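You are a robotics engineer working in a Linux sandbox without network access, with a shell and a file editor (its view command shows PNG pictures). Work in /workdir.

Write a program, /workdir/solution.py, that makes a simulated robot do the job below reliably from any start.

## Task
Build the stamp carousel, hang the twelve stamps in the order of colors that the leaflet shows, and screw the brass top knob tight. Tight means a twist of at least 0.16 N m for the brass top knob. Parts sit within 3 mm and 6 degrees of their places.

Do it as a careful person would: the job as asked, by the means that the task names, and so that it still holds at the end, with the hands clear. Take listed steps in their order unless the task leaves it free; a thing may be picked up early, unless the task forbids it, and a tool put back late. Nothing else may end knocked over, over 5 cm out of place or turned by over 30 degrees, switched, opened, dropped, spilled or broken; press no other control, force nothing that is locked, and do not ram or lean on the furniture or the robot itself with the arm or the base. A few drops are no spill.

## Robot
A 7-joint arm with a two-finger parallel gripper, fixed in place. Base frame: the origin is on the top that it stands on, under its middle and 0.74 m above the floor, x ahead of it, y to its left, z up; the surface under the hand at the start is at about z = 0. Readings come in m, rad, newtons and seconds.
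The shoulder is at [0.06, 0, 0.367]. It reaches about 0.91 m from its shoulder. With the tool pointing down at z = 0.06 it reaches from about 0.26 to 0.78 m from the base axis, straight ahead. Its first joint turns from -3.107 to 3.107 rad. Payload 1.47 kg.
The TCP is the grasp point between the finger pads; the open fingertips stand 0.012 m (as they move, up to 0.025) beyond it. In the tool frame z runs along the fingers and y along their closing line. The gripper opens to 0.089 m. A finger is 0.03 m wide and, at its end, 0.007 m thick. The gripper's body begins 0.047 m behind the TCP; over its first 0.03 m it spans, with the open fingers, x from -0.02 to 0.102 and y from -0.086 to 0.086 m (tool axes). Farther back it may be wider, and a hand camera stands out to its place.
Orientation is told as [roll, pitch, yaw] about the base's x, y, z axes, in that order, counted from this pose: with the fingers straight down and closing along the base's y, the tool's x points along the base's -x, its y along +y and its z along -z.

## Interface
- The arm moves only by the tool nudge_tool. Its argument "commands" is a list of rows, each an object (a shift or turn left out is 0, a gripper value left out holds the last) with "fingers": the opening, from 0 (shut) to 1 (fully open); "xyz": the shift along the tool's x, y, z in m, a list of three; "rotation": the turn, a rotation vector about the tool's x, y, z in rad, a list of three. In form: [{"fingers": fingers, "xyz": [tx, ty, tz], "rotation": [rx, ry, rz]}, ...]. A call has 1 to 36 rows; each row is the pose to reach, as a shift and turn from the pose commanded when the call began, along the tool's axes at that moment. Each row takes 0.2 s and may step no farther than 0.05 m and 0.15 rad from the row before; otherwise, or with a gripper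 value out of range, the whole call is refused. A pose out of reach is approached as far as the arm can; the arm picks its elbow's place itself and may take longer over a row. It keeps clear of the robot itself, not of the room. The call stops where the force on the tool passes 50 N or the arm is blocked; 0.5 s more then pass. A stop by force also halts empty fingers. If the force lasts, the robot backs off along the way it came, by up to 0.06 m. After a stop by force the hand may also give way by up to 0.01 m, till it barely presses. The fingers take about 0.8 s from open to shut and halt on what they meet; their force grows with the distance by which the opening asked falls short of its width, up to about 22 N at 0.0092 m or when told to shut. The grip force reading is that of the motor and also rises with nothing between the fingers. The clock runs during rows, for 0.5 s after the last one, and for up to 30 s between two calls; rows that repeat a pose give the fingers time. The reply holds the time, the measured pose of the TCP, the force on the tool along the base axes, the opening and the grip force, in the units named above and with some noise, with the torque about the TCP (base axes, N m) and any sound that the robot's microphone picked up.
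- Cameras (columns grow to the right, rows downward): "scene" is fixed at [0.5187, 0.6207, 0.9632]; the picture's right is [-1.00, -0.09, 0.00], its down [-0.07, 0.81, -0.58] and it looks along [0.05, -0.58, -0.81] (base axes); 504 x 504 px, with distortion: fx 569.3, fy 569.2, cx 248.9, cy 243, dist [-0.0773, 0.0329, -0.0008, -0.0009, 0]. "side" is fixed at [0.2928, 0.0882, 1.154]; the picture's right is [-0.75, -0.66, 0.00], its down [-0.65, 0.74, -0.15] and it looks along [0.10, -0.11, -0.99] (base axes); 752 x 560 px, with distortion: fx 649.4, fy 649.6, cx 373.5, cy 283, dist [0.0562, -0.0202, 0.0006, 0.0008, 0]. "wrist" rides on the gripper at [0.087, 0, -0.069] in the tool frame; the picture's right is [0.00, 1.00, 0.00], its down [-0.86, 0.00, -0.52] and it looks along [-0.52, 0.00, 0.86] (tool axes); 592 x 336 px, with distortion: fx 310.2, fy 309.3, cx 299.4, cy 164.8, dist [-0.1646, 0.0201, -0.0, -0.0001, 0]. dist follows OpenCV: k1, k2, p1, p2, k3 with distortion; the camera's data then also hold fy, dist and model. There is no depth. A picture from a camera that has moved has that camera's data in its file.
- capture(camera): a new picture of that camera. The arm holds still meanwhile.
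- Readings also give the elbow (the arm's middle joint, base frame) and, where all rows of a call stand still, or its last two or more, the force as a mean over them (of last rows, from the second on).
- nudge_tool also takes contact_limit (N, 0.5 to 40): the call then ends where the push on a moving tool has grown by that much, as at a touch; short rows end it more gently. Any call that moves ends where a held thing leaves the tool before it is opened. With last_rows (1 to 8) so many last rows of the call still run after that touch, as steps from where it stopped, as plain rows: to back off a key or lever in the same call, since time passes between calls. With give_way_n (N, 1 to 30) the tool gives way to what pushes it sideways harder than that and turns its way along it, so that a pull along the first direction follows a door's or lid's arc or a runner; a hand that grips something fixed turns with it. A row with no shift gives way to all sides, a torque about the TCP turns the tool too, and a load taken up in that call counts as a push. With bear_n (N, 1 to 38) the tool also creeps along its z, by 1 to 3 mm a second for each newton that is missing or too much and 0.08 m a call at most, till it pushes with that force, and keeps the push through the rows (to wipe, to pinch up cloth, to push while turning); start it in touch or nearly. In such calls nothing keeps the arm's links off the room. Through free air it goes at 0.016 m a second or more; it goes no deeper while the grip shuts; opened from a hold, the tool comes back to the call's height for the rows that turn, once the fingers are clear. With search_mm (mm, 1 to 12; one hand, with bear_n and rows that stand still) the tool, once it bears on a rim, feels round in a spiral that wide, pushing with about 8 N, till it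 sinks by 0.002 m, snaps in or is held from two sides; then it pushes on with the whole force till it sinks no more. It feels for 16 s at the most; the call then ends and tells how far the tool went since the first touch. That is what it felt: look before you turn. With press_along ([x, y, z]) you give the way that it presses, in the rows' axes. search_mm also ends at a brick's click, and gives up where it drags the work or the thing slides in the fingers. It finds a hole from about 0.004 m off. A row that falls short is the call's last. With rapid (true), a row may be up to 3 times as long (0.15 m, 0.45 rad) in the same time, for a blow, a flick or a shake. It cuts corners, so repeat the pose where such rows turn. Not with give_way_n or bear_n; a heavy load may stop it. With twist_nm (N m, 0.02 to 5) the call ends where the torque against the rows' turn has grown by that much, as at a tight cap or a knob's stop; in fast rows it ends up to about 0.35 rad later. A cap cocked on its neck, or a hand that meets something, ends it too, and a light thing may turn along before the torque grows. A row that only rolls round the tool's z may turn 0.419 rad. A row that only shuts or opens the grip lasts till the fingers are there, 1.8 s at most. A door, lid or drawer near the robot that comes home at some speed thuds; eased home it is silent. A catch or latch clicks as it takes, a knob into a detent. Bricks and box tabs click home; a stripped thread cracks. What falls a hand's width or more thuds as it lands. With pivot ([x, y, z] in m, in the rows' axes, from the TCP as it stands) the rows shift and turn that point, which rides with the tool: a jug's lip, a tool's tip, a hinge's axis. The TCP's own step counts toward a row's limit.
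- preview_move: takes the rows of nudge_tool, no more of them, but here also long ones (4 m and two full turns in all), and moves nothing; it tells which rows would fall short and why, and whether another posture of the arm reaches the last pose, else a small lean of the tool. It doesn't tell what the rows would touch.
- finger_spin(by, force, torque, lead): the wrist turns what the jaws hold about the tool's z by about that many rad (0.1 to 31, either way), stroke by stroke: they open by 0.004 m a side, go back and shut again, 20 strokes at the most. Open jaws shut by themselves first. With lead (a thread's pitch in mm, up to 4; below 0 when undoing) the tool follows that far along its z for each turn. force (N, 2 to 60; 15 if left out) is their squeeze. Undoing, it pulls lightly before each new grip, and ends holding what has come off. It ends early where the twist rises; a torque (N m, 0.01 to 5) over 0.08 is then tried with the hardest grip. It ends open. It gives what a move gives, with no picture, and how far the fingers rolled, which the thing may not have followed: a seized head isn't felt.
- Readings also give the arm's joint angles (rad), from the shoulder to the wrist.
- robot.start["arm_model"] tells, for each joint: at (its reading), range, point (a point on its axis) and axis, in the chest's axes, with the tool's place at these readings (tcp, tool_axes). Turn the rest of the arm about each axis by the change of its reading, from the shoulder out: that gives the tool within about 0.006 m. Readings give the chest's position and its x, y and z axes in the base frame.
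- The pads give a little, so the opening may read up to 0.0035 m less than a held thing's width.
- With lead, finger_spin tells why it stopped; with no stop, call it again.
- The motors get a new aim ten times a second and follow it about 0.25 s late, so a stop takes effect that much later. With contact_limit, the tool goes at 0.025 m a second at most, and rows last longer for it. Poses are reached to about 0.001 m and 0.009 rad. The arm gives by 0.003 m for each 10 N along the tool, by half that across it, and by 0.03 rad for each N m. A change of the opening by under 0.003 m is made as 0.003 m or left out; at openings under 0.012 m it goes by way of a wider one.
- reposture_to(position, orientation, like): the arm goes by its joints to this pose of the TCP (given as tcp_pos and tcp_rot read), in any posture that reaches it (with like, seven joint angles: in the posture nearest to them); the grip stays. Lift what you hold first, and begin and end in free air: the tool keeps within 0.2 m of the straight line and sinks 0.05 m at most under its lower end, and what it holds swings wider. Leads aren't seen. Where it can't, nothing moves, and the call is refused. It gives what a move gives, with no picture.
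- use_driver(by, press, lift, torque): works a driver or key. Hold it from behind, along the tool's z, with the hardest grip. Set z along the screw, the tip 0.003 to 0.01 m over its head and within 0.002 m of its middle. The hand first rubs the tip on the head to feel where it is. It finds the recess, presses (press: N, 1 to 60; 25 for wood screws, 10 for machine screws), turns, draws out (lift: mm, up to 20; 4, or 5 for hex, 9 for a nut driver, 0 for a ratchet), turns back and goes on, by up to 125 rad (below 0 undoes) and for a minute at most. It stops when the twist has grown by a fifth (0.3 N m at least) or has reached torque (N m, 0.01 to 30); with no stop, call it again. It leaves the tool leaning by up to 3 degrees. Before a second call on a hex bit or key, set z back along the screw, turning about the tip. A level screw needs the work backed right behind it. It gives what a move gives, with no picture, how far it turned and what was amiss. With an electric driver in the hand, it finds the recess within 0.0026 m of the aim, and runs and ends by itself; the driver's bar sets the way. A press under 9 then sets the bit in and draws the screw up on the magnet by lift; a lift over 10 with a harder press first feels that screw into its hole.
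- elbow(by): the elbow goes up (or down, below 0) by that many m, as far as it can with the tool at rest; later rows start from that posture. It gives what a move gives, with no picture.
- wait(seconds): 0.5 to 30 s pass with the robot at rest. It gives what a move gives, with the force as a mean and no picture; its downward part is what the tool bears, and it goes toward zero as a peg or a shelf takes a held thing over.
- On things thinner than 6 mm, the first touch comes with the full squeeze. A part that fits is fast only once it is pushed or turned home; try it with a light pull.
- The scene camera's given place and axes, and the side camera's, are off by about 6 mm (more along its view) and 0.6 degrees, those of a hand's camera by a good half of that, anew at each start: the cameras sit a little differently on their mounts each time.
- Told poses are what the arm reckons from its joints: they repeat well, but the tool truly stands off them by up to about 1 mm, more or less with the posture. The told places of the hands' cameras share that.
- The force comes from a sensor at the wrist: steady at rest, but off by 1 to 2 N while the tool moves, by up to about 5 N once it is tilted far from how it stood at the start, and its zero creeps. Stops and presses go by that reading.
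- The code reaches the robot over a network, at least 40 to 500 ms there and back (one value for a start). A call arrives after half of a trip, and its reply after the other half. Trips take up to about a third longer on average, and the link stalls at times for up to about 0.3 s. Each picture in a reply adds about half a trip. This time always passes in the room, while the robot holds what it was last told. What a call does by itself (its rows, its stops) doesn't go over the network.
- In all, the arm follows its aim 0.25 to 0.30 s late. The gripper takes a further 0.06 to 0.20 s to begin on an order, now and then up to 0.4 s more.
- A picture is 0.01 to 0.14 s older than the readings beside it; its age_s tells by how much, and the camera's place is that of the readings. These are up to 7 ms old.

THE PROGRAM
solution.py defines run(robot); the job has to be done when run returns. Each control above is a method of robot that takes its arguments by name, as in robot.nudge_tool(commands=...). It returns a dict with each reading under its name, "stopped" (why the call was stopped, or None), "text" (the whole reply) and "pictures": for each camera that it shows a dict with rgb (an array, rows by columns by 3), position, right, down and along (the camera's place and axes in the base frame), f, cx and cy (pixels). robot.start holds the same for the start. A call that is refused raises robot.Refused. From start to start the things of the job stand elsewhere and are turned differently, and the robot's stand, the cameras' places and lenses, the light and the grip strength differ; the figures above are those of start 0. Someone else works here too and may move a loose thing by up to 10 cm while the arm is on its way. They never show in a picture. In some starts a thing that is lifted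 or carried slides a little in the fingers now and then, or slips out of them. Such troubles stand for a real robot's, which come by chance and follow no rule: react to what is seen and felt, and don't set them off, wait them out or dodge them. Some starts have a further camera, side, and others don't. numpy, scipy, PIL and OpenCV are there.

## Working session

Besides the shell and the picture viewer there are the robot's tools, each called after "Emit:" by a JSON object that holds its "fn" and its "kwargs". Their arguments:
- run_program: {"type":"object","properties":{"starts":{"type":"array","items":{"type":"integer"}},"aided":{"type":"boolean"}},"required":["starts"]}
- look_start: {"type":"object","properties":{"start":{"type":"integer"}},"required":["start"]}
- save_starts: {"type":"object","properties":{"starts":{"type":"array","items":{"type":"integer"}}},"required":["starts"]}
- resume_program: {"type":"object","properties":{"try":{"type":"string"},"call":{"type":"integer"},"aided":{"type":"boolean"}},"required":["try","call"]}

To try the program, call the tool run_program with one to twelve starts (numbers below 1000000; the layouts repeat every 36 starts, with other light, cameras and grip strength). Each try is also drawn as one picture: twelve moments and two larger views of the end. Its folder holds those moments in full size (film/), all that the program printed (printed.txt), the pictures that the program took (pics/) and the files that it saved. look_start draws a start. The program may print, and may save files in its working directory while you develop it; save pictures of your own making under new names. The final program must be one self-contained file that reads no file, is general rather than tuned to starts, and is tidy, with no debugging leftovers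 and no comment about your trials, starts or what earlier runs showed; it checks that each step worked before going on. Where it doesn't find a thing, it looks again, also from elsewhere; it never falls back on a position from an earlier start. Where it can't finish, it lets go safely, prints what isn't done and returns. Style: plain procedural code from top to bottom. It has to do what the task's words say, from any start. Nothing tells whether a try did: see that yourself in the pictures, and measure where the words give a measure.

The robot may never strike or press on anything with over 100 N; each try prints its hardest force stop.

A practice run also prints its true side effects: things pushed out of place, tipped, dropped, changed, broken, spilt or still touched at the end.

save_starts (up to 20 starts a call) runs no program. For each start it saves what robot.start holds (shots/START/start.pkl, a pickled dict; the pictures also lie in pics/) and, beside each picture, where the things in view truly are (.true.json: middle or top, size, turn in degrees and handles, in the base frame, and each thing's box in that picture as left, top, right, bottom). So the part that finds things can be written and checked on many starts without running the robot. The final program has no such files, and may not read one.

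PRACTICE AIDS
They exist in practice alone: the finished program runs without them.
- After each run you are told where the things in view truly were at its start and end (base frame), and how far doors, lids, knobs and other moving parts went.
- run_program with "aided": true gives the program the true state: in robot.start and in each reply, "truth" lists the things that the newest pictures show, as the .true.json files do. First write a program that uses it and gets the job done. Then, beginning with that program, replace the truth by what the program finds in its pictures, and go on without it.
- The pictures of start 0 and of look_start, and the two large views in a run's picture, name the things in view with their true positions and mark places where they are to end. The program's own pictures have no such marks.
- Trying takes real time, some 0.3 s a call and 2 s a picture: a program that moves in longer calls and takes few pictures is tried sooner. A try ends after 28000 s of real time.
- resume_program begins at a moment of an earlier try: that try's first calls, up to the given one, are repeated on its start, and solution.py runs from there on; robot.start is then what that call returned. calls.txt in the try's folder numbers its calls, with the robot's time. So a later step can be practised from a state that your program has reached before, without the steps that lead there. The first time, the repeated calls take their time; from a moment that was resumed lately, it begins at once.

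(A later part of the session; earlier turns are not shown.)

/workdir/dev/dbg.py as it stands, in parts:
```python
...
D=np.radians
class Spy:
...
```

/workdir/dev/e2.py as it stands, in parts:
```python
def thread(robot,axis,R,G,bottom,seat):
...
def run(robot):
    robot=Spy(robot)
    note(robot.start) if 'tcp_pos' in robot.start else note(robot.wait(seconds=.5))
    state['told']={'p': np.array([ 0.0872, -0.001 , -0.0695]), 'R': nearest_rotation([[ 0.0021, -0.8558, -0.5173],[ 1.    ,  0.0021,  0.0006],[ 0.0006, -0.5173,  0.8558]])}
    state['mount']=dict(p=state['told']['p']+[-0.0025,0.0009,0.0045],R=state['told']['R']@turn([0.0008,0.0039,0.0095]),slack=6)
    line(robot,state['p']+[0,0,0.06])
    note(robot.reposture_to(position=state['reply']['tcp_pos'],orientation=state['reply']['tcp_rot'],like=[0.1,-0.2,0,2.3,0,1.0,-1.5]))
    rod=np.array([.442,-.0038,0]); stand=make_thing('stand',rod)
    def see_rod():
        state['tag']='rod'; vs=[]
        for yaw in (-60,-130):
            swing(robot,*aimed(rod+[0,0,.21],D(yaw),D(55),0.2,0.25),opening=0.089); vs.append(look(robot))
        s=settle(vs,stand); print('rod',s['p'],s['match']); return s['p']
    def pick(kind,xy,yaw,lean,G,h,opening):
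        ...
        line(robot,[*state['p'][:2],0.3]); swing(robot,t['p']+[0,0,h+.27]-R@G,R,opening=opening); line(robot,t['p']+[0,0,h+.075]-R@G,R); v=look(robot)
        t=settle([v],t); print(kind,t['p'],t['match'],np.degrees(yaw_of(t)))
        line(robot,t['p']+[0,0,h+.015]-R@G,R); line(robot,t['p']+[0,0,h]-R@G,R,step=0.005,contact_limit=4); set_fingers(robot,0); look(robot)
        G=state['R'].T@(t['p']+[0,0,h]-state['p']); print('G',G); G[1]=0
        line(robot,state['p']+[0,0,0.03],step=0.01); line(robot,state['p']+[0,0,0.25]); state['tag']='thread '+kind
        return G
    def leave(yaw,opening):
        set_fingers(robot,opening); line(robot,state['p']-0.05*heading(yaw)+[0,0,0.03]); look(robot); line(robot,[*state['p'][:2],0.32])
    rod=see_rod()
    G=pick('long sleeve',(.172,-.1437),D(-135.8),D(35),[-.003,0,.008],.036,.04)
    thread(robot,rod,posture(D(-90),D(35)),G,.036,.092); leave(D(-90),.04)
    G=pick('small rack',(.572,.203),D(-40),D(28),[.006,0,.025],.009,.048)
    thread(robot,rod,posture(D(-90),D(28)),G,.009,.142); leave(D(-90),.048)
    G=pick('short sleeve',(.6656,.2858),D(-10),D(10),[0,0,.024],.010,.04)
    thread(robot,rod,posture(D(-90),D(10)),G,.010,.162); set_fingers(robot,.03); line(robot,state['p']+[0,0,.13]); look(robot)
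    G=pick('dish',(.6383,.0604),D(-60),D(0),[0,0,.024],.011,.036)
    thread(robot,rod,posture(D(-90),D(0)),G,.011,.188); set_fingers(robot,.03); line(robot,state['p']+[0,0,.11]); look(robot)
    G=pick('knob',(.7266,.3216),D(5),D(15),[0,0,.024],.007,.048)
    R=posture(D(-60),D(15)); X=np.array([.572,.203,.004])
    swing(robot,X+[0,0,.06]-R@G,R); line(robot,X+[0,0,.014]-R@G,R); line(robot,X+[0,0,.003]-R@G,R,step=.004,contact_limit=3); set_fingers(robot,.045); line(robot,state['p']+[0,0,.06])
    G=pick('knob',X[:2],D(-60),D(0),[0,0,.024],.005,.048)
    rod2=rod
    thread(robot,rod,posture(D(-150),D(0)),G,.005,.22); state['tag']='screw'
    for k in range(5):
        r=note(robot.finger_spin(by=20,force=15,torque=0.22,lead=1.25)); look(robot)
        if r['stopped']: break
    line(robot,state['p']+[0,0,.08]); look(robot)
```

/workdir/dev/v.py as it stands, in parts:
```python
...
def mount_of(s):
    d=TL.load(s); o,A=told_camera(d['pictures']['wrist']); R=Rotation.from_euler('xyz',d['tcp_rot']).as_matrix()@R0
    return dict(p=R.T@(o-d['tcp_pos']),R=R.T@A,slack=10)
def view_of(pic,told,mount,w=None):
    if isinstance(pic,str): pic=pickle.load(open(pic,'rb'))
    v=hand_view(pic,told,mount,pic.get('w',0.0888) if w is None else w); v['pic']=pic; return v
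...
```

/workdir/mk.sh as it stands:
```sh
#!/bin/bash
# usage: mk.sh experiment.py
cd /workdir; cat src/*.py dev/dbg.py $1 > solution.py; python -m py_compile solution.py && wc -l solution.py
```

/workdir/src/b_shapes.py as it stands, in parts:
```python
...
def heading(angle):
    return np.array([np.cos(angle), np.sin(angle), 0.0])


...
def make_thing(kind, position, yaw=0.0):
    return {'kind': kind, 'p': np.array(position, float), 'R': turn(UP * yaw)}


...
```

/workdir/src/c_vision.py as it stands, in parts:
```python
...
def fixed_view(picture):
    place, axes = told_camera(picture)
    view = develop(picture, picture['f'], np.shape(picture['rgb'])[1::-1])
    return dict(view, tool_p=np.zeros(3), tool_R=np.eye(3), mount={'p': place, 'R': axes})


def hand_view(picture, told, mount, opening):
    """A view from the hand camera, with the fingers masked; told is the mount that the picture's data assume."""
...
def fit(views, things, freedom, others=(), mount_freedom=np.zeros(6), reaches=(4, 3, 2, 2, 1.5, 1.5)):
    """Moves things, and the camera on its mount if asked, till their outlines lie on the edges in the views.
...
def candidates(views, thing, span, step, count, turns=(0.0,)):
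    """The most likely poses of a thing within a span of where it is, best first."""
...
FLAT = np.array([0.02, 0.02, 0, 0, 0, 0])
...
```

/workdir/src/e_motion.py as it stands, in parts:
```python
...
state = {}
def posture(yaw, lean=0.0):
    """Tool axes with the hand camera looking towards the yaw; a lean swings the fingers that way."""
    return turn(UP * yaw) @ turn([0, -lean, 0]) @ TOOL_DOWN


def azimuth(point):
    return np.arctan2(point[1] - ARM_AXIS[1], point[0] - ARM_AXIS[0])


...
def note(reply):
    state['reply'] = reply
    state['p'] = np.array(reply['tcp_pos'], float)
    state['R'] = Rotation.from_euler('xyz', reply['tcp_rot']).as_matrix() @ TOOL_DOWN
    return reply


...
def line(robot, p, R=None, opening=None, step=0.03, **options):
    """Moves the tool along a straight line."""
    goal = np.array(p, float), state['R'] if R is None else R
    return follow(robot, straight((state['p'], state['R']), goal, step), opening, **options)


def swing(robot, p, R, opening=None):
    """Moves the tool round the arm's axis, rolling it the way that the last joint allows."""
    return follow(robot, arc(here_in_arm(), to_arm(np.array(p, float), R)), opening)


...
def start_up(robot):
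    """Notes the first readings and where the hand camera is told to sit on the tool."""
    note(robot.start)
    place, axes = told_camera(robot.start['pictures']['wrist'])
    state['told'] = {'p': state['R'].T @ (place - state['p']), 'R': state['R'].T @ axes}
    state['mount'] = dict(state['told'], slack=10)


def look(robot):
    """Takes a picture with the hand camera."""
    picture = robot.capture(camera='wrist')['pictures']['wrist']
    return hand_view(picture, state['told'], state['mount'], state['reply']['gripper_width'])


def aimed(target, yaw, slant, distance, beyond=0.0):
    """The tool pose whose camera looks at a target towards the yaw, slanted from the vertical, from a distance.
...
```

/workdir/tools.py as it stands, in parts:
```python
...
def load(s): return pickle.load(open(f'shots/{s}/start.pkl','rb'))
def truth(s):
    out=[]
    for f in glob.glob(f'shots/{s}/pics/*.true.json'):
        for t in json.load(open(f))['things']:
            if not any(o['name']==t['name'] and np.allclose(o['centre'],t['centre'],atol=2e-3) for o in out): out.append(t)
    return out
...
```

```bash
cd /workdir && python - <<'E'
s=open('dev/e2.py').read()
a=s.index("    line(robot,state['p']+[0,0,0.06])"); b=s.index("    def see_rod")
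s=s[:a]+"    rod=np.array([.4421,-.0031,0])\n"+s[b:]
a=s.index("    rod=see_rod()"); b=s.index("    thread(robot,rod,posture(D(-90),D(10))")
s=s[:a]+"    G=np.array([0,0,.0243]); state['tag']='thread short'\n"+s[b:]
s=s.replace("""        r=note(robot.finger_spin(by=20,force=15,torque=0.22,lead=1.25)); look(robot)
        if r['stopped']: break
""","""        r=note(robot.finger_spin(by=20,force=15,torque=0.22,lead=1.25)); look(robot); print({k:v for k,v in r.items() if k not in ('truth','pictures','text')})
        if r['stopped']: break
""")
open('dev/e4.py','w').write(s)
E
./mk.sh dev/e4.py
```

```text
611 solution.py
```

Emit:
{"fn": "resume_program", "kwargs": {"try": "008_start0", "call": 279, "aided": true}}

```text
start 0: the program ran to its end; ended at 695 s after 71 calls; force stops 0; side effects: none; picture: runs/010_start0/film.png
truly, at the start (base frame, m): carousel stand middle [0.441, -0.002, 0.115], turned -99.0 degrees; long sleeve middle [0.229, -0.086, 0.029], turned -136.0 degrees; large stamp rack middle [0.756, 0.172, 0.014], turned -149.0 degrees; red stamp middle [0.22, -0.268, 0.032], turned -136.0 degrees; orange stamp middle [0.308, -0.269, 0.032], turned -136.0 degrees; yellow stamp middle [0.266, -0.137, 0.032], turned -136.0 degrees; green stamp middle [0.354, -0.138, 0.032], turned -136.0 degrees; teal stamp middle [0.177, -0.223, 0.032], turned -136.0 degrees; blue stamp middle [0.397, -0.182, 0.032], turned -136.0 degrees; purple stamp middle [0.265, -0.224, 0.032], turned -136.0 degrees; pink stamp middle [0.264, -0.312, 0.032], turned -136.0 degrees; long sleeve middle [0.172, -0.142, 0.029], turned -136.0 degrees; small stamp rack middle [0.571, 0.204, 0.014], turned -149.0 degrees; black stamp middle [0.352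, -0.226, 0.032], turned -136.0 degrees; white stamp middle [0.221, -0.18, 0.032], turned -136.0 degrees; brown stamp middle [0.309, -0.181, 0.032], turned -136.0 degrees
truly, at the end (base frame, m): carousel stand middle [0.441, -0.002, 0.115], turned -99.0 degrees; large stamp rack middle [0.441, -0.002, 0.082], turned 105.0 degrees; red stamp middle [0.368, -0.091, 0.02], turned -1.0 degrees; orange stamp middle [0.41, -0.055, 0.069], turned 67.0 degrees; yellow stamp middle [0.789, -0.131, 0.014], turned 114.0 degrees; green stamp middle [0.496, -0.034, 0.069], turned 149.0 degrees; teal stamp middle [0.535, -0.008, 0.017], turned -78.0 degrees; blue stamp middle [0.472, 0.05, 0.067], turned -100.0 degrees; purple stamp middle [0.402, 0.096, 0.014], turned 47.0 degrees; pink stamp middle [0.387, 0.027, 0.066], turned -24.0 degrees; long sleeve middle [0.441, -0.003, 0.117], turned -83.0 degrees; small stamp rack middle [0.462, -0.129, 0.01], turned 167.0 degrees; black stamp middle [0.347, -0.235, 0.032], turned -138.0 degrees; white stamp middle [0.217, -0.185, 0.032], turned -138.0 degrees; brown stamp middle [0.305, -0.188, 0.032], turned -138.0 degrees; grey stamp middle [0.309, -0.1, 0.032], turned -137.0 degrees
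2.48, 0.08, 0.84, 2.72] mean force: [-0.03, -0.19, -0.48] fingers rolled: 19.024 strokes: 7
   [65] picture v016 wrist screw
{'stopped': None, 'time': 608.0, 'tcp_pos': [0.4426, -0.0021, 0.2492], 'tcp_rot': [0.002, -0.011, 0.351], 'contact_force': [0.0, -0.2, -0.3], 'mean force': [-0.03, -0.19, -0.48], 'moment': [0.04, -0.01, 0.02], 'gripper_width': 0.0424, 'gripper_force': 0.0, 'joint angles': [-0.283, -0.195, 0.271, 2.485, 0.077, 0.838, 2.723], 'elbow': [0.0571, 0.016, 0.6639], 'chest position': [-0.0001, 0.0001, 0.3671], 'chest axes': [[1.0, 0.0, 0.0], [0.0, 1.0, 0.0], [0.0, 0.0, 1.0]], 'fingers rolled': 19.024, 'strokes': 7}
   [66] finge0 t669 [0.4415, -0.0023, 0.2462] [-0.012, -0.016, 0.361] F [0.2, 0.1, -0.5] M [-0.02, 0.02, 0.01] w 0.0428 0.0 q [-0.28, -0.2, 0.27, 2.5, 0.06, 0.82, 2.73] mean force: [0.17, -0.01, -0.53] fingers rolled: 15.708 strokes: 6
   [67] picture v017 wrist screw
{'stopped': None, 'time': 668.6, 'tcp_pos': [0.4415, -0.0023, 0.2462], 'tcp_rot': [-0.012, -0.016, 0.361], 'contact_force': [0.2, 0.1, -0.5], 'mean force': [0.17, -0.01, -0.53], 'moment': [-0.02, 0.02, 0.01], 'gripper_width': 0.0428, 'gripper_force': 0.0, 'joint angles': [-0.276, -0.199, 0.271, 2.501, 0.063, 0.817, 2.728], 'elbow': [0.0561, 0.016, 0.664], 'chest position': [-0.0001, 0.0001, 0.3671], 'chest axes': [[1.0, 0.0, 0.0], [0.0, 1.0, 0.0], [0.0, 0.0, 1.0]], 'fingers rolled': 15.708, 'strokes': 6}
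   [68] finge0 t693 [0.4417, -0.0019, 0.2456] [-0.01, 0.004, 1.751] F [0.5, -0.2, -0.6] M [0.03, 0.06, 0.0] w 0.0416 0.0 q [-0.13, -0.19, 0.13, 2.5, 0.03, 0.82, 1.36] mean force: [0.35, -0.27, -0.57] fingers rolled: 2.321 strokes: 3 stopped: the twist at the wrist rose to the torque asked for
   [69] picture v018 wrist screw
{'stopped': 'the twist at the wrist rose to the torque asked for', 'time': 693.0, 'tcp_pos': [0.4417, -0.0019, 0.2456], 'tcp_rot': [-0.01, 0.004, 1.751], 'contact_force': [0.5, -0.2, -0.6], 'mean force': [0.35, -0.27, -0.57], 'moment': [0.03, 0.06, 0.0], 'gripper_width': 0.0416, 'gripper_force': 0.0, 'joint angles': [-0.133, -0.188, 0.127, 2.496, 0.03, 0.82, 1.365], 'elbow': [0.0569, 0.007, 0.6652], 'chest position': [-0.0001, 0.0001, 0.3671], 'chest axes': [[1.0, 0.0, 0.0], [0.0, 1.0, 0.0], [0.0, 0.0, 1.0]], 'fingers rolled': 2.321, 'strokes': 3}
   [70] nudge4 t695 [0.4413, -0.0013, 0.3255] [-0.012, 0.004, 1.749] F [-0.1, -0.3, -0.6] M [0.05, -0.03, 0.0] w 0.0416 0.2 q [-0.13, -0.3, 0.12, 2.36, 0.04, 1.08, 1.36]
   [71] picture v019 wrist screw
```

```bash
cd /workdir && grep -v "^{" runs/010_start0/printed.txt | sed -e 's/ q \[[^]]*\]//' | cut -c1-300 | sed -n '1,20p;52,75p'; grep -o "truly, at the end.*" -r runs/008_start0/*.txt | head -2; ls runs/010_start0
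```

```text
   [1] nudge12 t449 [0.4419, 0.0015, 0.3128] [0.004, -0.169, -1.571] F [0.0, -0.2, -0.1] M [0.02, 0.01, 0.01] w 0.0 17.6
   [2] nudge1 t450 [0.443, 0.0013, 0.2828] [0.003, -0.18, -1.569] F [0.3, 0.0, -0.4] M [-0.02, 0.04, 0.0] w 0.0 17.2
   [3] picture v001 wrist thread short
   [4] nudge2 t451 [0.4418, 0.0007, 0.2673] [-0.005, -0.171, -1.569] F [0.1, 0.1, 0.0] M [-0.01, 0.02, 0.0] w 0.0 17.9
   [5] nudge8 t453 [0.4424, 0.0013, 0.2538] [-0.005, -0.171, -1.578] F [-0.5, 0.1, 0.7] M [0.02, 0.03, 0.02] w 0.0 17.4 stopped in row 7: the force on the tool changed by as much as was asked; the commanded pose now lies on the row's line, as far along as the tool got
   [6] picture v002 wrist thread short
   [7] nudge1 t470 [0.4444, 0.0021, 0.2538] [0.004, -0.178, -1.576] F [-2.6, 1.6, 7.7] M [0.06, 0.13, 0.0] w 0.0 17.8 mean force: [-2.54, 1.41, 7.69] the tool went since the first touch: [0.0019, 0.0005, 0.0]
   [8] nudge14 t472 [0.4445, 0.0018, 0.2539] [0.0, -0.178, -1.576] F [-0.3, 0.1, 0.4] M [-0.01, 0.05, 0.0] w 0.0 17.3 stopped in row 3: the force on the tool changed by as much as was asked; the commanded pose now lies on the row's line, as far along as the tool got
seated at 0.21998394524856826 expected 0.162
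   [9] picture v003 wrist thread short
   [10] nudge1 t473 [0.4446, 0.0007, 0.2538] [0.0, -0.178, -1.576] F [0.4, 0.2, -0.5] M [-0.04, 0.06, 0.0] w 0.03 0.1 mean force: [0.24, 0.09, -0.22]
   [11] nudge6 t475 [0.4439, 0.0007, 0.3838] [0.0, -0.178, -1.576] F [0.2, -0.3, -0.3] M [0.04, 0.03, 0.01] w 0.03 0.0
   [12] picture v004 wrist thread short
   [13] nudge4 t476 [0.4437, 0.0009, 0.2995] [0.0, -0.18, -1.576] F [0.4, -0.2, -0.4] M [0.03, 0.06, -0.01] w 0.03 0.0
   [14] nudge6 t478 [0.6387, 0.0608, 0.3099] [0.003, 0.003, -1.045] F [0.1, -0.3, 0.1] M [0.05, 0.02, 0.01] w 0.036 0.1
   [15] nudge8 t480 [0.6376, 0.0606, 0.114] [0.0, 0.003, -1.047] F [0.2, -0.2, -0.1] M [0.02, 0.03, 0.0] w 0.036 0.0
   [16] picture v005 wrist pick dish
dish [0.638  0.0611 0.004 ] 0.5422682 0.0
   [17] nudge4 t482 [0.6389, 0.0599, 0.054] [0.0, 0.003, -1.047] F [0.2, -0.4, -0.3] M [0.05, 0.05, 0.0] w 0.036 0.1
   [18] nudge5 t484 [0.6379, 0.0616, 0.0391] [-0.002, -0.005, -1.047] F [0.3, -0.2, -0.1] M [0.03, 0.05, 0.0] w 0.036 0.1
   [46] nudge1 t522 [0.5685, 0.2096, 0.0339] [-0.002, -0.265, -1.054] F [0.0, -0.3, -0.5] M [0.03, -0.01, 0.01] w 0.0452 0.1 mean force: [0.11, -0.38, -0.43]
   [47] nudge2 t524 [0.5684, 0.209, 0.0944] [-0.002, -0.264, -1.054] F [0.3, -0.1, -0.3] M [0.0, 0.03, 0.01] w 0.0452 0.0
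   [48] nudge8 t526 [0.5683, 0.2087, 0.2996] [-0.002, -0.264, -1.054] F [0.1, -0.1, -0.5] M [0.0, 0.0, 0.02] w 0.0452 0.1
   [49] nudge2 t527 [0.5723, 0.2038, 0.303] [-0.004, 0.001, -1.046] F [0.2, -0.3, -0.4] M [0.04, 0.04, 0.01] w 0.0484 0.1
   [50] nudge8 t529 [0.5723, 0.2034, 0.1073] [0.002, -0.002, -1.046] F [0.4, -0.1, -0.2] M [0.01, 0.05, 0.01] w 0.0484 0.1
   [51] picture v012 wrist pick knob
knob [0.5718 0.2021 0.004 ] 0.9266441 0.0
   [52] nudge2 t531 [0.5724, 0.2012, 0.0483] [0.002, -0.002, -1.046] F [0.2, -0.6, -0.5] M [0.08, 0.03, 0.01] w 0.0484 0.0
   [53] nudge5 t532 [0.5724, 0.2022, 0.0333] [0.002, -0.002, -1.046] F [0.0, -0.3, -0.3] M [0.03, 0.0, 0.01] w 0.0484 0.0
   [54] nudge1 t534 [0.5724, 0.2023, 0.0333] [0.004, -0.002, -1.046] F [0.1, -0.3, -0.1] M [0.05, 0.0, 0.01] w 0.0276 21.8 mean force: [0.16, -0.14, -0.28]
   [55] picture v013 wrist pick knob
G [ 0.0002 -0.0007  0.0243]
   [56] nudge4 t536 [0.572, 0.202, 0.063] [-0.003, 0.0, -1.045] F [0.2, -0.3, -1.6] M [0.05, 0.04, 0.0] w 0.0276 21.9
   [57] nudge10 t538 [0.5716, 0.2017, 0.3135] [-0.003, 0.002, -1.045] F [0.0, 0.0, -1.5] M [0.01, 0.0, 0.01] w 0.0276 21.8
   [58] nudge13 t542 [0.4414, -0.003, 0.3072] [0.004, 0.002, -2.622] F [0.2, -0.2, -1.4] M [0.05, 0.05, 0.0] w 0.0276 21.9
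   [59] nudge1 t542 [0.4417, -0.0034, 0.2783] [-0.005, 0.005, -2.62] F [0.1, -0.1, -1.2] M [0.02, 0.02, 0.0] w 0.0276 22.0
   [60] picture v014 wrist thread knob
   [61] nudge2 t544 [0.4425, -0.0033, 0.264] [0.002, -0.005, -2.611] F [0.4, -0.1, -1.5] M [0.02, 0.07, 0.01] w 0.0276 22.0
   [62] nudge6 t545 [0.4422, -0.0026, 0.2528] [0.002, -0.005, -2.62] F [0.4, 0.4, 0.3] M [-0.02, 0.01, 0.02] w 0.0276 21.9 stopped in row 5: the force on the tool changed by as much as was asked; the commanded pose now lies on the row's line, as far along as the tool got
seated at 0.22350252322146405 expected 0.22
   [63] picture v015 wrist thread knob
   [64] finge0 t608 [0.4426, -0.0021, 0.2492] [0.002, -0.011, 0.351] F [0.0, -0.2, -0.3] M [0.04, -0.01, 0.02] w 0.0424 0.0 mean force: [-0.03, -0.19, -0.48] fingers rolled: 19.024 strokes: 7
   [65] picture v016 wrist screw
   [66] finge0 t669 [0.4415, -0.0023, 0.2462] [-0.012, -0.016, 0.361] F [0.2, 0.1, -0.5] M [-0.02, 0.02, 0.01] w 0.0428 0.0 mean force: [0.17, -0.01, -0.53] fingers rolled: 15.708 strokes: 6
calls.txt
film
film.png
pics
printed.txt
solution.py
v001.pkl
v002.pkl
v003.pkl
v004.pkl
v005.pkl
v006.pkl
v007.pkl
v008.pkl
v009.pkl
v010.pkl
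v011.pkl
v012.pkl
v013.pkl
v014.pkl
v015.pkl
v016.pkl
v017.pkl
v018.pkl
v019.pkl
```

View /workdir/runs/010_start0/film.png

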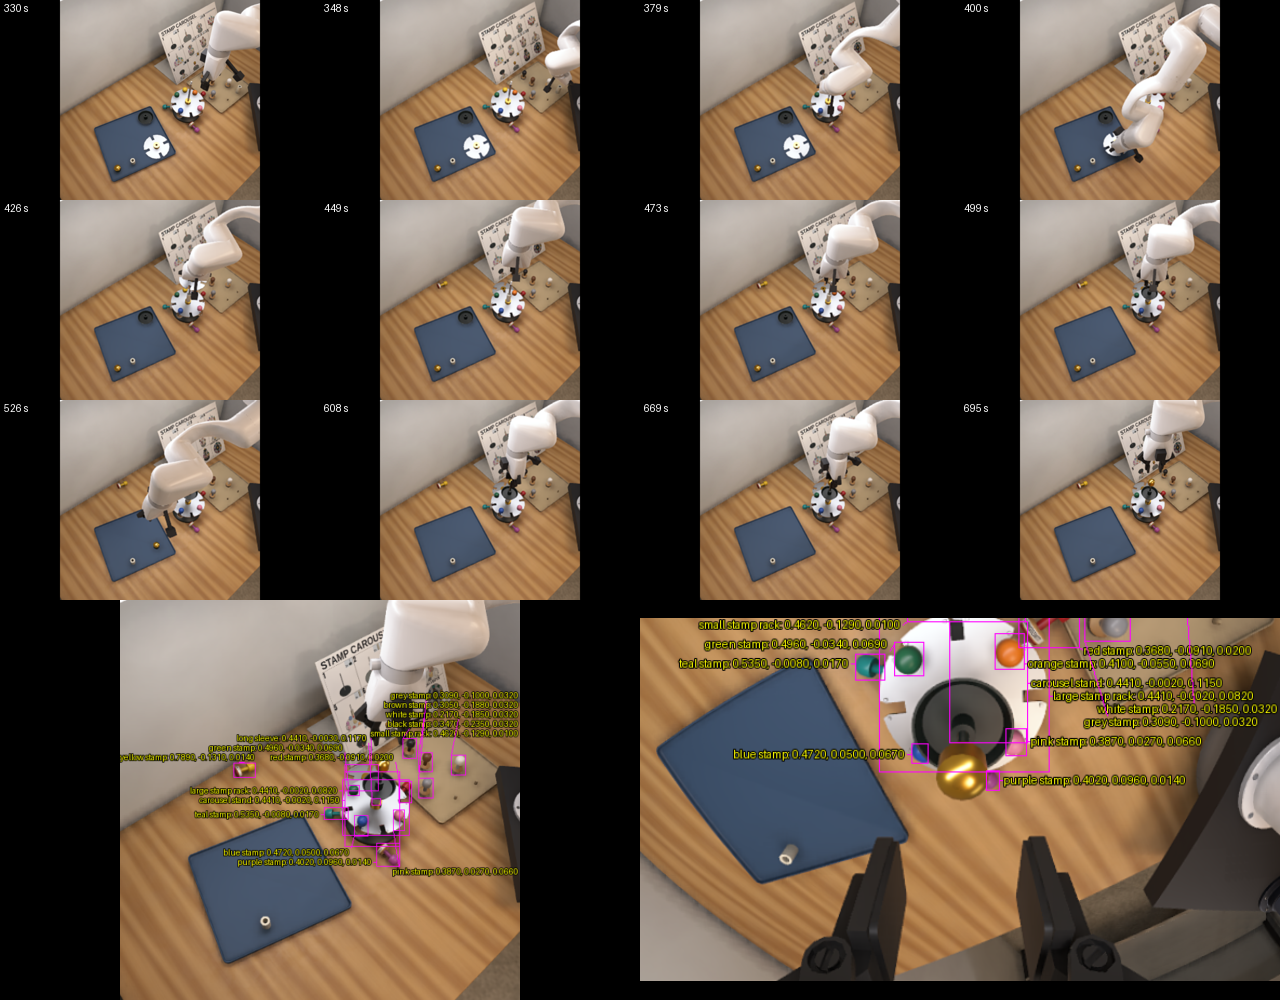

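```bash
cd /workdir && cat > dev/t5.py <<'E'
exec(open('/workdir/dev/v.py').read())
import time
for s in list(range(38))+[72,73]:
    d=TL.load(s); m=mount_of(s); T=[t for t in TL.truth(s) if 'stand' in t['name']]
    if not T: print(s,'no truth'); continue
    X=np.array(T[0]['centre']); out=[]; t0=time.time()
    for c,p in d['pictures'].items():
        v=view_of(p,m,m) if c=='wrist' else fixed_view(p)
        cs=candidates([v],make_thing('stand',[.35,0,0]),0.55,0.006,4)
        for t in cs: fit([v],[t],FLAT)
        out.append(c+' '+' '.join('%s%.2f/%.2f'%('*' if np.linalg.norm((t['p']-X)[:2])<.03 else '',t['score'],t['match']) for t in cs[:3]))
    print(s,' | '.join(out),'%.1fs'%(time.time()-t0))
E
python dev/t5.py
```

```text
0 scene *0.61/0.89 0.24/0.14 0.24/0.33 | wrist *0.47/0.78 *0.35/0.51 0.25/0.40 | side *0.65/0.94 0.28/0.37 0.24/0.33 0.7s
1 scene *0.32/0.60 0.22/0.25 0.22/0.25 | wrist *0.55/0.94 0.23/0.33 0.21/0.05 | side *0.59/0.87 0.32/0.38 0.25/0.27 0.6s
2 scene *0.58/0.94 0.34/0.42 0.28/0.36 | wrist *0.39/0.99 *0.29/0.64 0.23/0.27 | side *0.45/0.87 0.37/0.53 0.37/0.55 0.6s
3 scene *0.58/0.94 0.32/0.45 0.27/0.24 | wrist *0.41/0.89 *0.31/0.53 0.23/0.34 | side *0.58/0.93 0.26/0.15 0.26/0.12 0.5s
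4 scene *0.46/0.87 0.34/0.89 *0.30/0.75 | wrist *0.36/0.88 0.20/0.35 0.19/0.24 | side *0.54/0.93 0.28/0.42 0.26/0.23 0.5s
5 scene *0.57/0.92 *0.34/0.92 0.29/0.45 | wrist *0.41/0.84 *0.33/0.85 0.25/0.33 | side *0.51/0.79 0.35/0.30 0.25/0.42 0.6s
6 scene *0.47/0.92 0.25/0.24 0.22/0.36 | wrist *0.56/0.87 0.30/0.43 *0.29/0.56 | side *0.56/0.86 *0.29/0.49 0.29/0.29 0.6s
7 scene *0.57/0.91 *0.29/0.91 0.23/0.38 | wrist *0.47/0.55 0.24/0.18 0.23/0.11 | side *0.50/0.93 0.26/0.28 0.23/0.19 0.6s
8 scene *0.38/0.84 0.37/0.59 0.36/0.58 | wrist *0.49/0.84 0.24/0.15 0.22/0.15 | side *0.58/0.92 0.27/0.39 0.27/0.43 0.6s
9 scene *0.50/0.82 0.31/0.40 0.31/0.41 | wrist *0.47/0.88 0.31/0.09 0.30/0.07 | side *0.53/0.91 0.28/0.38 0.25/0.25 0.6s
10 scene *0.49/0.82 0.34/0.46 0.32/0.61 | wrist *0.61/0.92 0.32/0.11 0.30/0.06 | side *0.46/0.64 0.34/0.31 0.31/0.20 0.7s
11 scene *0.49/0.90 *0.25/0.91 0.24/0.38 | wrist 0.25/0.63 0.23/0.27 0.21/0.24 | side *0.51/0.91 0.34/0.39 0.28/0.33 0.6s
12 scene *0.60/0.97 0.29/0.42 0.24/0.39 | wrist *0.61/0.92 0.24/0.54 0.23/0.08 | side *0.55/0.90 0.34/0.56 0.31/0.41 0.7s
13 scene *0.57/0.94 *0.28/0.39 0.26/0.24 | wrist *0.51/0.86 0.30/0.47 0.27/0.36 | side 0.27/0.41 *0.27/0.50 0.26/0.59 0.6s
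14 scene *0.45/0.89 0.34/0.37 *0.34/0.89 | wrist *0.37/0.72 0.30/0.44 0.30/0.53 | side *0.53/0.86 0.31/0.35 0.30/0.23 0.6s
15 scene *0.50/0.74 0.31/0.35 *0.30/0.74 | wrist *0.52/0.51 *0.32/0.49 0.31/0.07 | side *0.58/0.97 0.26/0.39 *0.24/0.97 0.7s
16 scene *0.49/0.91 0.38/0.58 0.32/0.68 | wrist *0.46/0.98 *0.28/0.60 0.24/0.36 | side *0.55/0.91 0.32/0.40 0.31/0.57 0.6s
17 scene *0.53/0.91 0.34/0.57 0.22/0.25 | wrist *0.46/0.84 *0.32/0.84 0.27/0.16 | side *0.37/0.65 0.23/0.47 0.22/0.32 0.6s
18 scene *0.52/0.91 0.33/0.42 0.26/0.26 | wrist *0.34/0.96 *0.28/0.90 0.20/0.19 | side *0.42/0.93 0.31/0.35 0.30/0.45 0.5s
19 scene *0.49/0.84 0.32/0.38 *0.32/0.84 | wrist *0.54/0.82 0.26/0.21 *0.25/0.45 | side *0.35/0.59 0.31/0.24 0.28/0.43 0.6s
20 scene *0.52/0.94 0.33/0.42 *0.28/0.94 | wrist *0.41/0.72 *0.41/0.76 0.27/0.38 0.4s
21 scene *0.61/0.93 0.27/0.55 0.25/0.30 | wrist *0.45/0.63 0.26/0.24 0.24/0.21 | side *0.61/0.93 0.33/0.44 *0.28/0.93 0.6s
22 scene *0.58/0.91 0.26/0.50 0.25/0.54 | wrist *0.45/0.85 *0.29/0.84 0.22/0.27 | side *0.59/0.90 0.29/0.40 0.26/0.32 0.6s
23 scene *0.57/0.90 0.33/0.59 0.28/0.36 | wrist *0.55/0.81 *0.30/0.46 0.26/0.14 | side *0.61/0.90 0.32/0.38 *0.31/0.55 0.6s
24 scene *0.51/0.87 0.31/0.40 0.26/0.41 | wrist *0.40/0.86 0.29/0.53 0.25/0.15 | side *0.52/0.89 *0.31/0.49 0.26/0.14 0.6s
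25 scene *0.61/0.92 0.26/0.36 0.25/0.20 | wrist *0.53/0.86 0.22/0.39 0.22/0.38 | side *0.50/0.82 0.25/0.22 0.25/0.37 0.6s
26 scene *0.45/0.84 0.29/0.35 *0.29/0.84 | wrist *0.33/0.88 0.23/0.18 0.23/0.41 | side *0.45/0.89 0.34/0.37 0.33/0.55 0.6s
27 scene *0.58/0.94 0.33/0.41 *0.24/0.94 | wrist *0.44/0.66 *0.27/0.56 0.22/0.33 0.4s
28 scene *0.37/0.64 0.32/0.58 0.27/0.43 | wrist *0.61/0.90 0.26/0.27 *0.25/0.42 | side *0.40/0.91 0.31/0.41 *0.29/0.91 0.7s
29 scene *0.49/0.83 0.29/0.46 *0.25/0.83 | wrist *0.48/0.85 0.24/0.25 *0.24/0.50 | side *0.59/0.85 *0.40/0.84 0.28/0.39 0.6s
30 scene *0.60/0.93 0.24/0.38 0.23/0.35 | wrist *0.52/0.81 0.28/0.06 0.28/0.10 | side *0.58/0.89 0.34/0.64 *0.22/0.40 0.6s
31 scene *0.51/0.90 0.35/0.39 0.34/0.53 | wrist *0.41/0.89 0.25/0.41 0.23/0.09 | side *0.49/0.91 0.32/0.54 0.32/0.52 0.6s
32 scene *0.56/0.92 0.29/0.45 0.29/0.42 | wrist *0.53/0.79 *0.30/0.74 0.25/0.19 | side *0.52/0.87 0.28/0.35 *0.23/0.47 0.6s
33 scene *0.42/0.81 0.32/0.54 0.32/0.55 | wrist *0.54/0.89 *0.30/0.61 0.29/0.44 | side *0.44/0.82 0.29/0.41 0.28/0.34 0.6s
34 scene *0.53/0.90 0.47/0.93 0.28/0.24 | wrist *0.56/0.78 0.39/0.56 *0.29/0.50 | side *0.56/0.93 0.27/0.49 0.23/0.24 0.6s
35 scene *0.53/0.86 0.31/0.44 0.26/0.47 | wrist *0.40/0.72 0.27/0.16 *0.26/0.51 | side *0.59/0.89 0.22/0.34 0.22/0.38 0.6s
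36 scene *0.52/0.85 0.30/0.38 0.27/0.30 | wrist *0.52/0.74 *0.31/0.59 0.25/0.57 | side *0.51/0.94 0.35/0.42 0.25/0.41 0.6s
37 scene *0.58/0.91 0.24/0.19 *0.22/0.40 | wrist *0.52/0.75 *0.30/0.57 *0.28/0.41 | side *0.60/0.92 0.27/0.38 0.24/0.40 0.5s
72 scene *0.51/0.91 *0.28/0.91 0.27/0.37 | wrist *0.48/0.86 *0.24/0.66 0.22/0.09 0.4s
73 scene *0.53/0.88 *0.41/0.89 *0.33/0.88 | wrist *0.41/0.78 *0.36/0.75 0.24/0.16 | side *0.62/0.92 0.29/0.48 0.28/0.51 0.6s
```

```bash
cd /workdir && cat > dev/e5.py <<'E'
def run(robot):
    robot=Spy(robot); start_up(robot)
    T={t['name']:np.array(t['centre']) for t in robot.truth}
    views=[hand_view(p,state['told'],state['mount'],.089) if c=='wrist' else fixed_view(p) for c,p in robot.start['pictures'].items()]
    st=candidates(views,make_thing('stand',[.35,0,0]),0.55,0.008,1)[0]; print(st['p'],T.get('carousel stand'),st['score'])
    line(robot,[*state['p'][:2],.38]); a=azimuth(st['p'])
    state['tag']='wide'
    for rho in (-45,-135,-225,-315):
        swing(robot,st['p']+[0,0,.40],posture(a+D(rho),D(8))); look(robot); T.update({t['name']:np.array(t['centre']) for t in robot.truth})
    state['tag']='racks'
    c=(T['large stamp rack']+T['small stamp rack'])/2; b=azimuth(c)
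    for rho,d in ((-320,.38),(-60,.33)):
        p,R=aimed(c,b+D(rho),D(30),d,.08); swing(robot,[*p[:2],.33],R); line(robot,p); look(robot); line(robot,[*p[:2],.33])
    state['tag']='stand'
    for rho,d in ((-60,.17),(-140,.17)):
        p,R=aimed(st['p']+[0,0,.17],a+D(rho),D(30),d+.06,.1); swing(robot,p,R); look(robot)
    state['tag']='stamps'
    c=np.mean([v for k,v in T.items() if k.endswith('stamp')],0); b=azimuth(c)
    for rho,d in ((-160,.3),(-90,.33)):
        p,R=aimed(c,b+D(rho),D(28),d,.08); swing(robot,[*p[:2],.33],R); line(robot,p); look(robot); line(robot,[*p[:2],.33])
    state['tag']='leaflet'
    ex=T['pink stamp']-T['blue stamp']; ya=np.arctan2(ex[1],ex[0]); disc=c+.18*heading(ya)+.13*heading(ya+np.pi/2); disc[2]=.05
    p,R=aimed(disc,ya+D(50),D(45),.22,.2); swing(robot,[*p[:2],.33],R); line(robot,p,contact_limit=6); look(robot); line(robot,[*p[:2],.33])
E
./mk.sh dev/e5.py
```

```text
589 solution.py
```

Emit:
{"fn": "run_program", "kwargs": {"starts": [0,1,2,4,5,8,11,12,13,18,20,34], "aided": true}}

```text
start 0: the program ran to its end; ended at 59 s after 33 calls; force stops 0; side effects: none; picture: runs/011_start0/film.png
truly, at the start (base frame, m): carousel stand middle [0.441, -0.002, 0.115], turned -99.0 degrees; long sleeve middle [0.229, -0.086, 0.029], turned -136.0 degrees; large stamp rack middle [0.756, 0.172, 0.014], turned -149.0 degrees; red stamp middle [0.22, -0.268, 0.032], turned -136.0 degrees; orange stamp middle [0.308, -0.269, 0.032], turned -136.0 degrees; yellow stamp middle [0.266, -0.137, 0.032], turned -136.0 degrees; green stamp middle [0.354, -0.138, 0.032], turned -136.0 degrees; teal stamp middle [0.177, -0.223, 0.032], turned -136.0 degrees; blue stamp middle [0.397, -0.182, 0.032], turned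 -136.0 degrees; purple stamp middle [0.265, -0.224, 0.032], turned -136.0 degrees; pink stamp middle [0.264, -0.312, 0.032], turned -136.0 degrees; long sleeve middle [0.172, -0.142, 0.029], turned -136.0 degrees; small stamp rack middle [0.571, 0.204, 0.014], turned -149.0 degrees; black stamp middle [0.352, -0.226, 0.032], turned -136.0 degrees; white stamp middle [0.221, -0.18, 0.032], turned -136.0 degrees; brown stamp middle [0.309, -0.181, 0.032], turned -136.0 degrees
truly, at the end (base frame, m): carousel stand middle [0.441, -0.002, 0.115], turned -99.0 degrees; long sleeve middle [0.229, -0.086, 0.029], turned -136.0 degrees; large stamp rack middle [0.756, 0.172, 0.014], turned -149.0 degrees; red stamp middle [0.22, -0.268, 0.032], turned -136.0 degrees; orange stamp middle [0.308, -0.269, 0.032], turned -136.0 degrees; yellow stamp middle [0.266, -0.137, 0.032], turned -136.0 degrees; green stamp middle [0.354, -0.138, 0.032], turned -136.0 degrees; teal stamp middle [0.177, -0.223, 0.032], turned -136.0 degrees; blue stamp middle [0.397, -0.182, 0.032], turned -136.0 degrees; purple stamp middle [0.265, -0.224, 0.032], turned -136.0 degrees; pink stamp middle [0.264, -0.312, 0.032], turned -136.0 degrees; long sleeve middle [0.172, -0.142, 0.029], turned -136.0 degrees; small stamp rack middle [0.571, 0.204, 0.014], turned -149.0 degrees; black stamp middle [0.352, -0.226, 0.032], turned -136.0 degrees; white stamp middle [0.221, -0.18, 0.032], turned -136.0 degrees; brown stamp middle [0.309, -0.181, 0.032], turned -136.0 degrees
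0.74] F [0.0, -0.4, 0.1] M [0.03, 0.0, 0.01] w 0.0888 0.1 q [-0.15, 0.54, 0.78, 1.46, -0.45, 1.28, -1.72]
   [15] nudge5 t28 [0.6096, 0.2392, 0.235] [0.0, -0.063, -0.744] F [-0.1, -0.1, -0.2] M [0.0, -0.02, 0.01] w 0.0888 0.0 q [-0.16, 0.64, 0.75, 1.61, -0.55, 1.08, -1.64]
   [16] picture v006 wrist racks
   [17] nudge5 t30 [0.61, 0.2378, 0.3307] [0.002, -0.063, -0.744] F [0.2, -0.1, -0.1] M [0.0, 0.04, 0.01] w 0.0888 0.0 q [-0.16, 0.55, 0.8, 1.46, -0.46, 1.29, -1.71]
   [18] nudge8 t32 [0.4351, 0.0202, 0.3062] [0.0, -0.073, -1.046] F [0.4, 0.1, 0.0] M [0.0, 0.05, 0.02] w 0.0888 0.0 q [-0.61, -0.4, 0.65, 2.43, 0.21, 1.01, -2.2]
   [19] picture v007 wrist stand
   [20] nudge12 t35 [0.4649, 0.014, 0.3078] [0.003, -0.081, -2.447] F [-0.2, 0.2, 0.1] M [-0.03, -0.03, 0.02] w 0.0888 0.1 q [-0.97, -0.26, 0.97, 2.24, 0.18, 1.12, -0.8]
   [21] picture v008 wrist stand
   [22] nudge10 t38 [0.3312, -0.2351, 0.3294] [0.004, -0.023, 2.737] F [-0.2, 0.2, 0.0] M [-0.04, -0.03, 0.02] w 0.0888 0.0 q [-1.34, -0.43, 0.56, 2.38, 0.23, 1.16, -0.51]
   [23] nudge5 t40 [0.3325, -0.2334, 0.2294] [0.002, -0.026, 2.737] F [0.0, 0.2, 0.2] M [-0.03, 0.01, 0.01] w 0.0888 0.0 q [-1.37, -0.26, 0.66, 2.56, 0.2, 0.83, -0.46]
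   [24] picture v009 wrist stamps
   [25] nudge5 t42 [0.332, -0.2342, 0.3311] [0.004, -0.024, 2.737] F [0.0, 0.1, -0.3] M [-0.01, 0.01, 0.0] w 0.0888 0.0 q [-1.35, -0.43, 0.57, 2.38, 0.24, 1.17, -0.51]
   [26] nudge11 t44 [0.3313, -0.1657, 0.3297] [-0.002, -0.021, -2.332] F [0.0, -0.2, 0.1] M [0.02, 0.0, 0.01] w 0.0888 0.1 q [-1.0, -0.57, 0.41, 2.51, 0.21, 1.18, -1.55]
   [27] nudge4 t46 [0.3304, -0.165, 0.2564] [-0.002, -0.021, -2.33] F [0.3, 0.4, 0.2] M [-0.05, 0.03, 0.01] w 0.0888 0.0 q [-1.01, -0.48, 0.47, 2.66, 0.23, 0.93, -1.54]
   [28] picture v010 wrist stamps
   [29] nudge4 t47 [0.3313, -0.1655, 0.3304] [0.0, -0.021, -2.332] F [0.2, 0.1, -0.2] M [-0.01, 0.04, 0.0] w 0.0888 0.0 q [-0.99, -0.57, 0.39, 2.51, 0.2, 1.18, -1.54]
   [30] nudge9 t50 [0.2444, -0.3845, 0.3297] [-0.002, -0.44, -1.492] F [0.2, -0.1, -0.1] M [0.01, 0.02, 0.0] w 0.0888 0.1 q [-1.13, -0.4, 0.06, 2.57, -0.28, 0.58, -2.51]
   [31] nudge6 t56 [0.2445, -0.3851, 0.1796] [-0.002, -0.442, -1.494] F [0.1, -0.1, 0.0] M [0.02, 0.02, 0.0] w 0.0888 0.2 q [-1.37, 0.01, 0.16, 2.63, -1.07, 0.14, -1.82]
   [32] picture v011 wrist leaflet
   [33] nudge7 t59 [0.2447, -0.3843, 0.3309] [-0.002, -0.442, -1.494] F [0.1, -0.3, -0.1] M [0.02, 0.01, 0.0] w 0.0888 0.1 q [-1.16, -0.4, 0.09, 2.57, -0.26, 0.58, -2.53]

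start 1: the program ran to its end; ended at 65 s after 34 calls; force stops 0; side effects: none; picture: runs/011_start1/film.png
truly, at the start (base frame, m): carousel stand middle [0.446, -0.353, 0.115], turned -177.0 degrees; long sleeve middle [0.2, -0.234, 0.029], turned -180.0 degrees; large stamp rack middle [0.769, -0.363, 0.014], turned 175.0 degrees; red stamp middle [0.068, -0.359, 0.032], turned -180.0 degrees; orange stamp middle [0.13, -0.421, 0.032], turned -180.0 degrees; yellow stamp middle [0.191, -0.296, 0.032], turned -180.0 degrees; green stamp middle [0.254, -0.358, 0.032], turned -180.0 degrees; teal stamp middle [0.067, -0.297, 0.032], turned -180.0 degrees; blue stamp middle [0.254, -0.42, 0.032], turned -180.0 degrees; purple stamp middle [0.13, -0.359, 0.032], turned -180.0 degrees; pink stamp middle [0.068, -0.421, 0.032], turned -180.0 degrees; long sleeve middle [0.12, -0.235, 0.029], turned -180.0 degrees; small stamp rack middle [0.639, -0.228, 0.014], turned 175.0 degrees; black stamp middle [0.192, -0.42, 0.032], turned -180.0 degrees; white stamp middle [0.129, -0.297, 0.032], turned -180.0 degrees; brown stamp middle [0.192, -0.358, 0.032], turned -180.0 degrees
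truly, at the end (base frame, m): carousel stand middle [0.446, -0.353, 0.115], turned -177.0 degrees; long sleeve middle [0.2, -0.234, 0.029], turned -180.0 degrees; large stamp rack middle [0.769, -0.363, 0.014], turned 175.0 degrees; red stamp middle [0.068, -0.359, 0.032], turned -180.0 degrees; orange stamp middle [0.13, -0.421, 0.032], turned -180.0 degrees; yellow stamp middle [0.191, -0.296, 0.032], turned -180.0 degrees; green stamp middle [0.254, -0.358, 0.032], turned -180.0 degrees; teal stamp middle [0.067, -0.297, 0.032], turned -180.0 degrees; blue stamp middle [0.254, -0.42, 0.032], turned -180.0 degrees; purple stamp middle [0.13, -0.359, 0.032], turned -180.0 degrees; long sleeve middle [0.12, -0.235, 0.029], turned -180.0 degrees; small stamp rack middle [0.639, -0.228, 0.014], turned 175.0 degrees; black stamp middle [0.192, -0.42, 0.032], turned -180.0 degrees; white stamp middle [0.129, -0.297, 0.032], turned -180.0 degrees; brown stamp middle [0.192, -0.358, 0.032], turned -180.0 degrees; grey stamp middle [0.253, -0.296, 0.032], turned -180.0 degrees
0.3, 0.0] M [-0.07, -0.02, 0.0] w 0.0887 0.1 q [-0.44, 0.79, 0.24, 0.92, -0.23, 1.44, -1.9]
   [16] nudge5 t35 [0.6952, -0.2226, 0.2357] [-0.004, -0.061, -1.476] F [-0.2, 0.5, 0.2] M [-0.08, -0.03, 0.01] w 0.0887 0.1 q [-0.46, 0.8, 0.23, 1.16, -0.24, 1.18, -1.87]
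   [17] picture v006 wrist racks
   [18] nudge5 t37 [0.6957, -0.222, 0.3309] [-0.002, -0.061, -1.476] F [0.3, 0.4, 0.3] M [-0.06, 0.04, 0.0] w 0.0887 0.2 q [-0.44, 0.78, 0.24, 0.91, -0.23, 1.44, -1.9]
   [19] nudge8 t39 [0.4569, -0.3287, 0.3067] [0.001, -0.079, -1.779] F [-0.2, 0.3, -0.1] M [-0.04, -0.03, 0.01] w 0.0887 0.0 q [-0.78, 0.14, 0.13, 1.94, -0.1, 1.03, -1.97]
   [20] picture v007 wrist stand
   [21] nudge12 t42 [0.4768, -0.352, 0.3066] [0.0, -0.079, 3.108] F [0.0, 0.2, 0.2] M [-0.04, -0.01, 0.0] w 0.0887 0.1 q [-0.72, 0.32, 0.05, 1.68, -0.07, 1.21, -0.62]
   [22] picture v008 wrist stand
   [23] nudge9 t45 [0.1824, -0.4073, 0.331] [-0.001, -0.024, 2.171] F [-0.1, 0.1, 0.0] M [-0.02, -0.01, 0.0] w 0.0887 0.1 q [-0.99, -0.13, -0.27, 2.17, -0.05, 1.13, -0.27]
   [24] nudge5 t47 [0.1829, -0.4068, 0.2297] [0.0, -0.028, 2.173] F [0.1, 0.2, 0.3] M [-0.04, 0.02, 0.0] w 0.0887 0.1 q [-0.98, 0.01, -0.29, 2.33, -0.01, 0.83, -0.3]
   [25] picture v009 wrist stamps
   [26] nudge5 t48 [0.1831, -0.4062, 0.3299] [0.0, -0.024, 2.175] F [0.3, 0.1, -0.5] M [-0.01, 0.04, 0.0] w 0.0887 0.1 q [-0.97, -0.14, -0.29, 2.17, -0.05, 1.13, -0.26]
   [27] nudge10 t51 [0.2161, -0.3465, 0.3296] [0.002, -0.028, -2.894] F [0.3, 0.5, 0.2] M [-0.06, 0.06, 0.0] w 0.0887 0.0 q [-0.84, -0.31, -0.26, 2.34, -0.12, 1.11, -1.29]
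   [28] nudge4 t53 [0.2162, -0.3462, 0.2564] [0.0, -0.028, -2.896] F [0.1, 0.4, 0.0] M [-0.07, 0.02, 0.02] w 0.0887 0.1 q [-0.84, -0.21, -0.29, 2.47, -0.11, 0.88, -1.3]
   [29] picture v010 wrist stamps
   [30] nudge4 t54 [0.2158, -0.3468, 0.3302] [0.002, -0.028, -2.896] F [0.0, 0.1, 0.4] M [-0.03, 0.0, 0.0] w 0.0887 0.0 q [-0.83, -0.31, -0.28, 2.33, -0.13, 1.11, -1.28]
   [31] nudge7 t56 [0.0021, -0.4574, 0.3293] [0.0, -0.438, -2.264] F [0.5, 0.1, 0.1] M [0.0, 0.07, -0.02] w 0.0887 0.0 q [-1.04, -0.28, -0.55, 2.4, -0.64, 0.73, -2.04]
   [32] nudge6 t63 [0.0022, -0.4584, 0.1794] [-0.002, -0.44, -2.265] F [0.4, 0.2, -0.1] M [-0.03, 0.06, 0.0] w 0.0887 0.1 q [-1.07, 0.13, -0.63, 2.51, -0.82, 0.22, -1.79]
   [33] picture v011 wrist leaflet
   [34] nudge7 t65 [0.0022, -0.4578, 0.3302] [0.0, -0.438, -2.265] F [0.3, 0.5, 0.2] M [-0.06, 0.02, 0.01] w 0.0887 0.1 q [-1.02, -0.28, -0.56, 2.39, -0.65, 0.74, -2.03]

start 2: the program ran to its end; ended at 66 s after 33 calls; force stops 0; side effects: none; picture: runs/011_start2/film.png
truly, at the start (base frame, m): carousel stand middle [0.314, -0.335, 0.115], turned -174.0 degrees; long sleeve middle [0.1, -0.237, 0.029], turned -180.0 degrees; large stamp rack middle [0.675, -0.392, 0.014], turned -180.0 degrees; red stamp middle [-0.033, -0.361, 0.032], turned -180.0 degrees; orange stamp middle [0.029, -0.423, 0.032], turned -180.0 degrees; yellow stamp middle [0.091, -0.299, 0.032], turned -180.0 degrees; green stamp middle [0.153, -0.361, 0.032], turned -180.0 degrees; teal stamp middle [-0.033, -0.299, 0.032], turned -180.0 degrees; blue stamp middle [0.153, -0.423, 0.032], turned -180.0 degrees; purple stamp middle [0.029, -0.361, 0.032], turned -180.0 degrees; pink stamp middle [-0.033, -0.423, 0.032],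 turned -180.0 degrees; long sleeve middle [0.02, -0.237, 0.029], turned -180.0 degrees; small stamp rack middle [0.532, -0.27, 0.014], turned -180.0 degrees; black stamp middle [0.091, -0.423, 0.032], turned -180.0 degrees; white stamp middle [0.029, -0.299, 0.032], turned -180.0 degrees; brown stamp middle [0.091, -0.361, 0.032], turned -180.0 degrees
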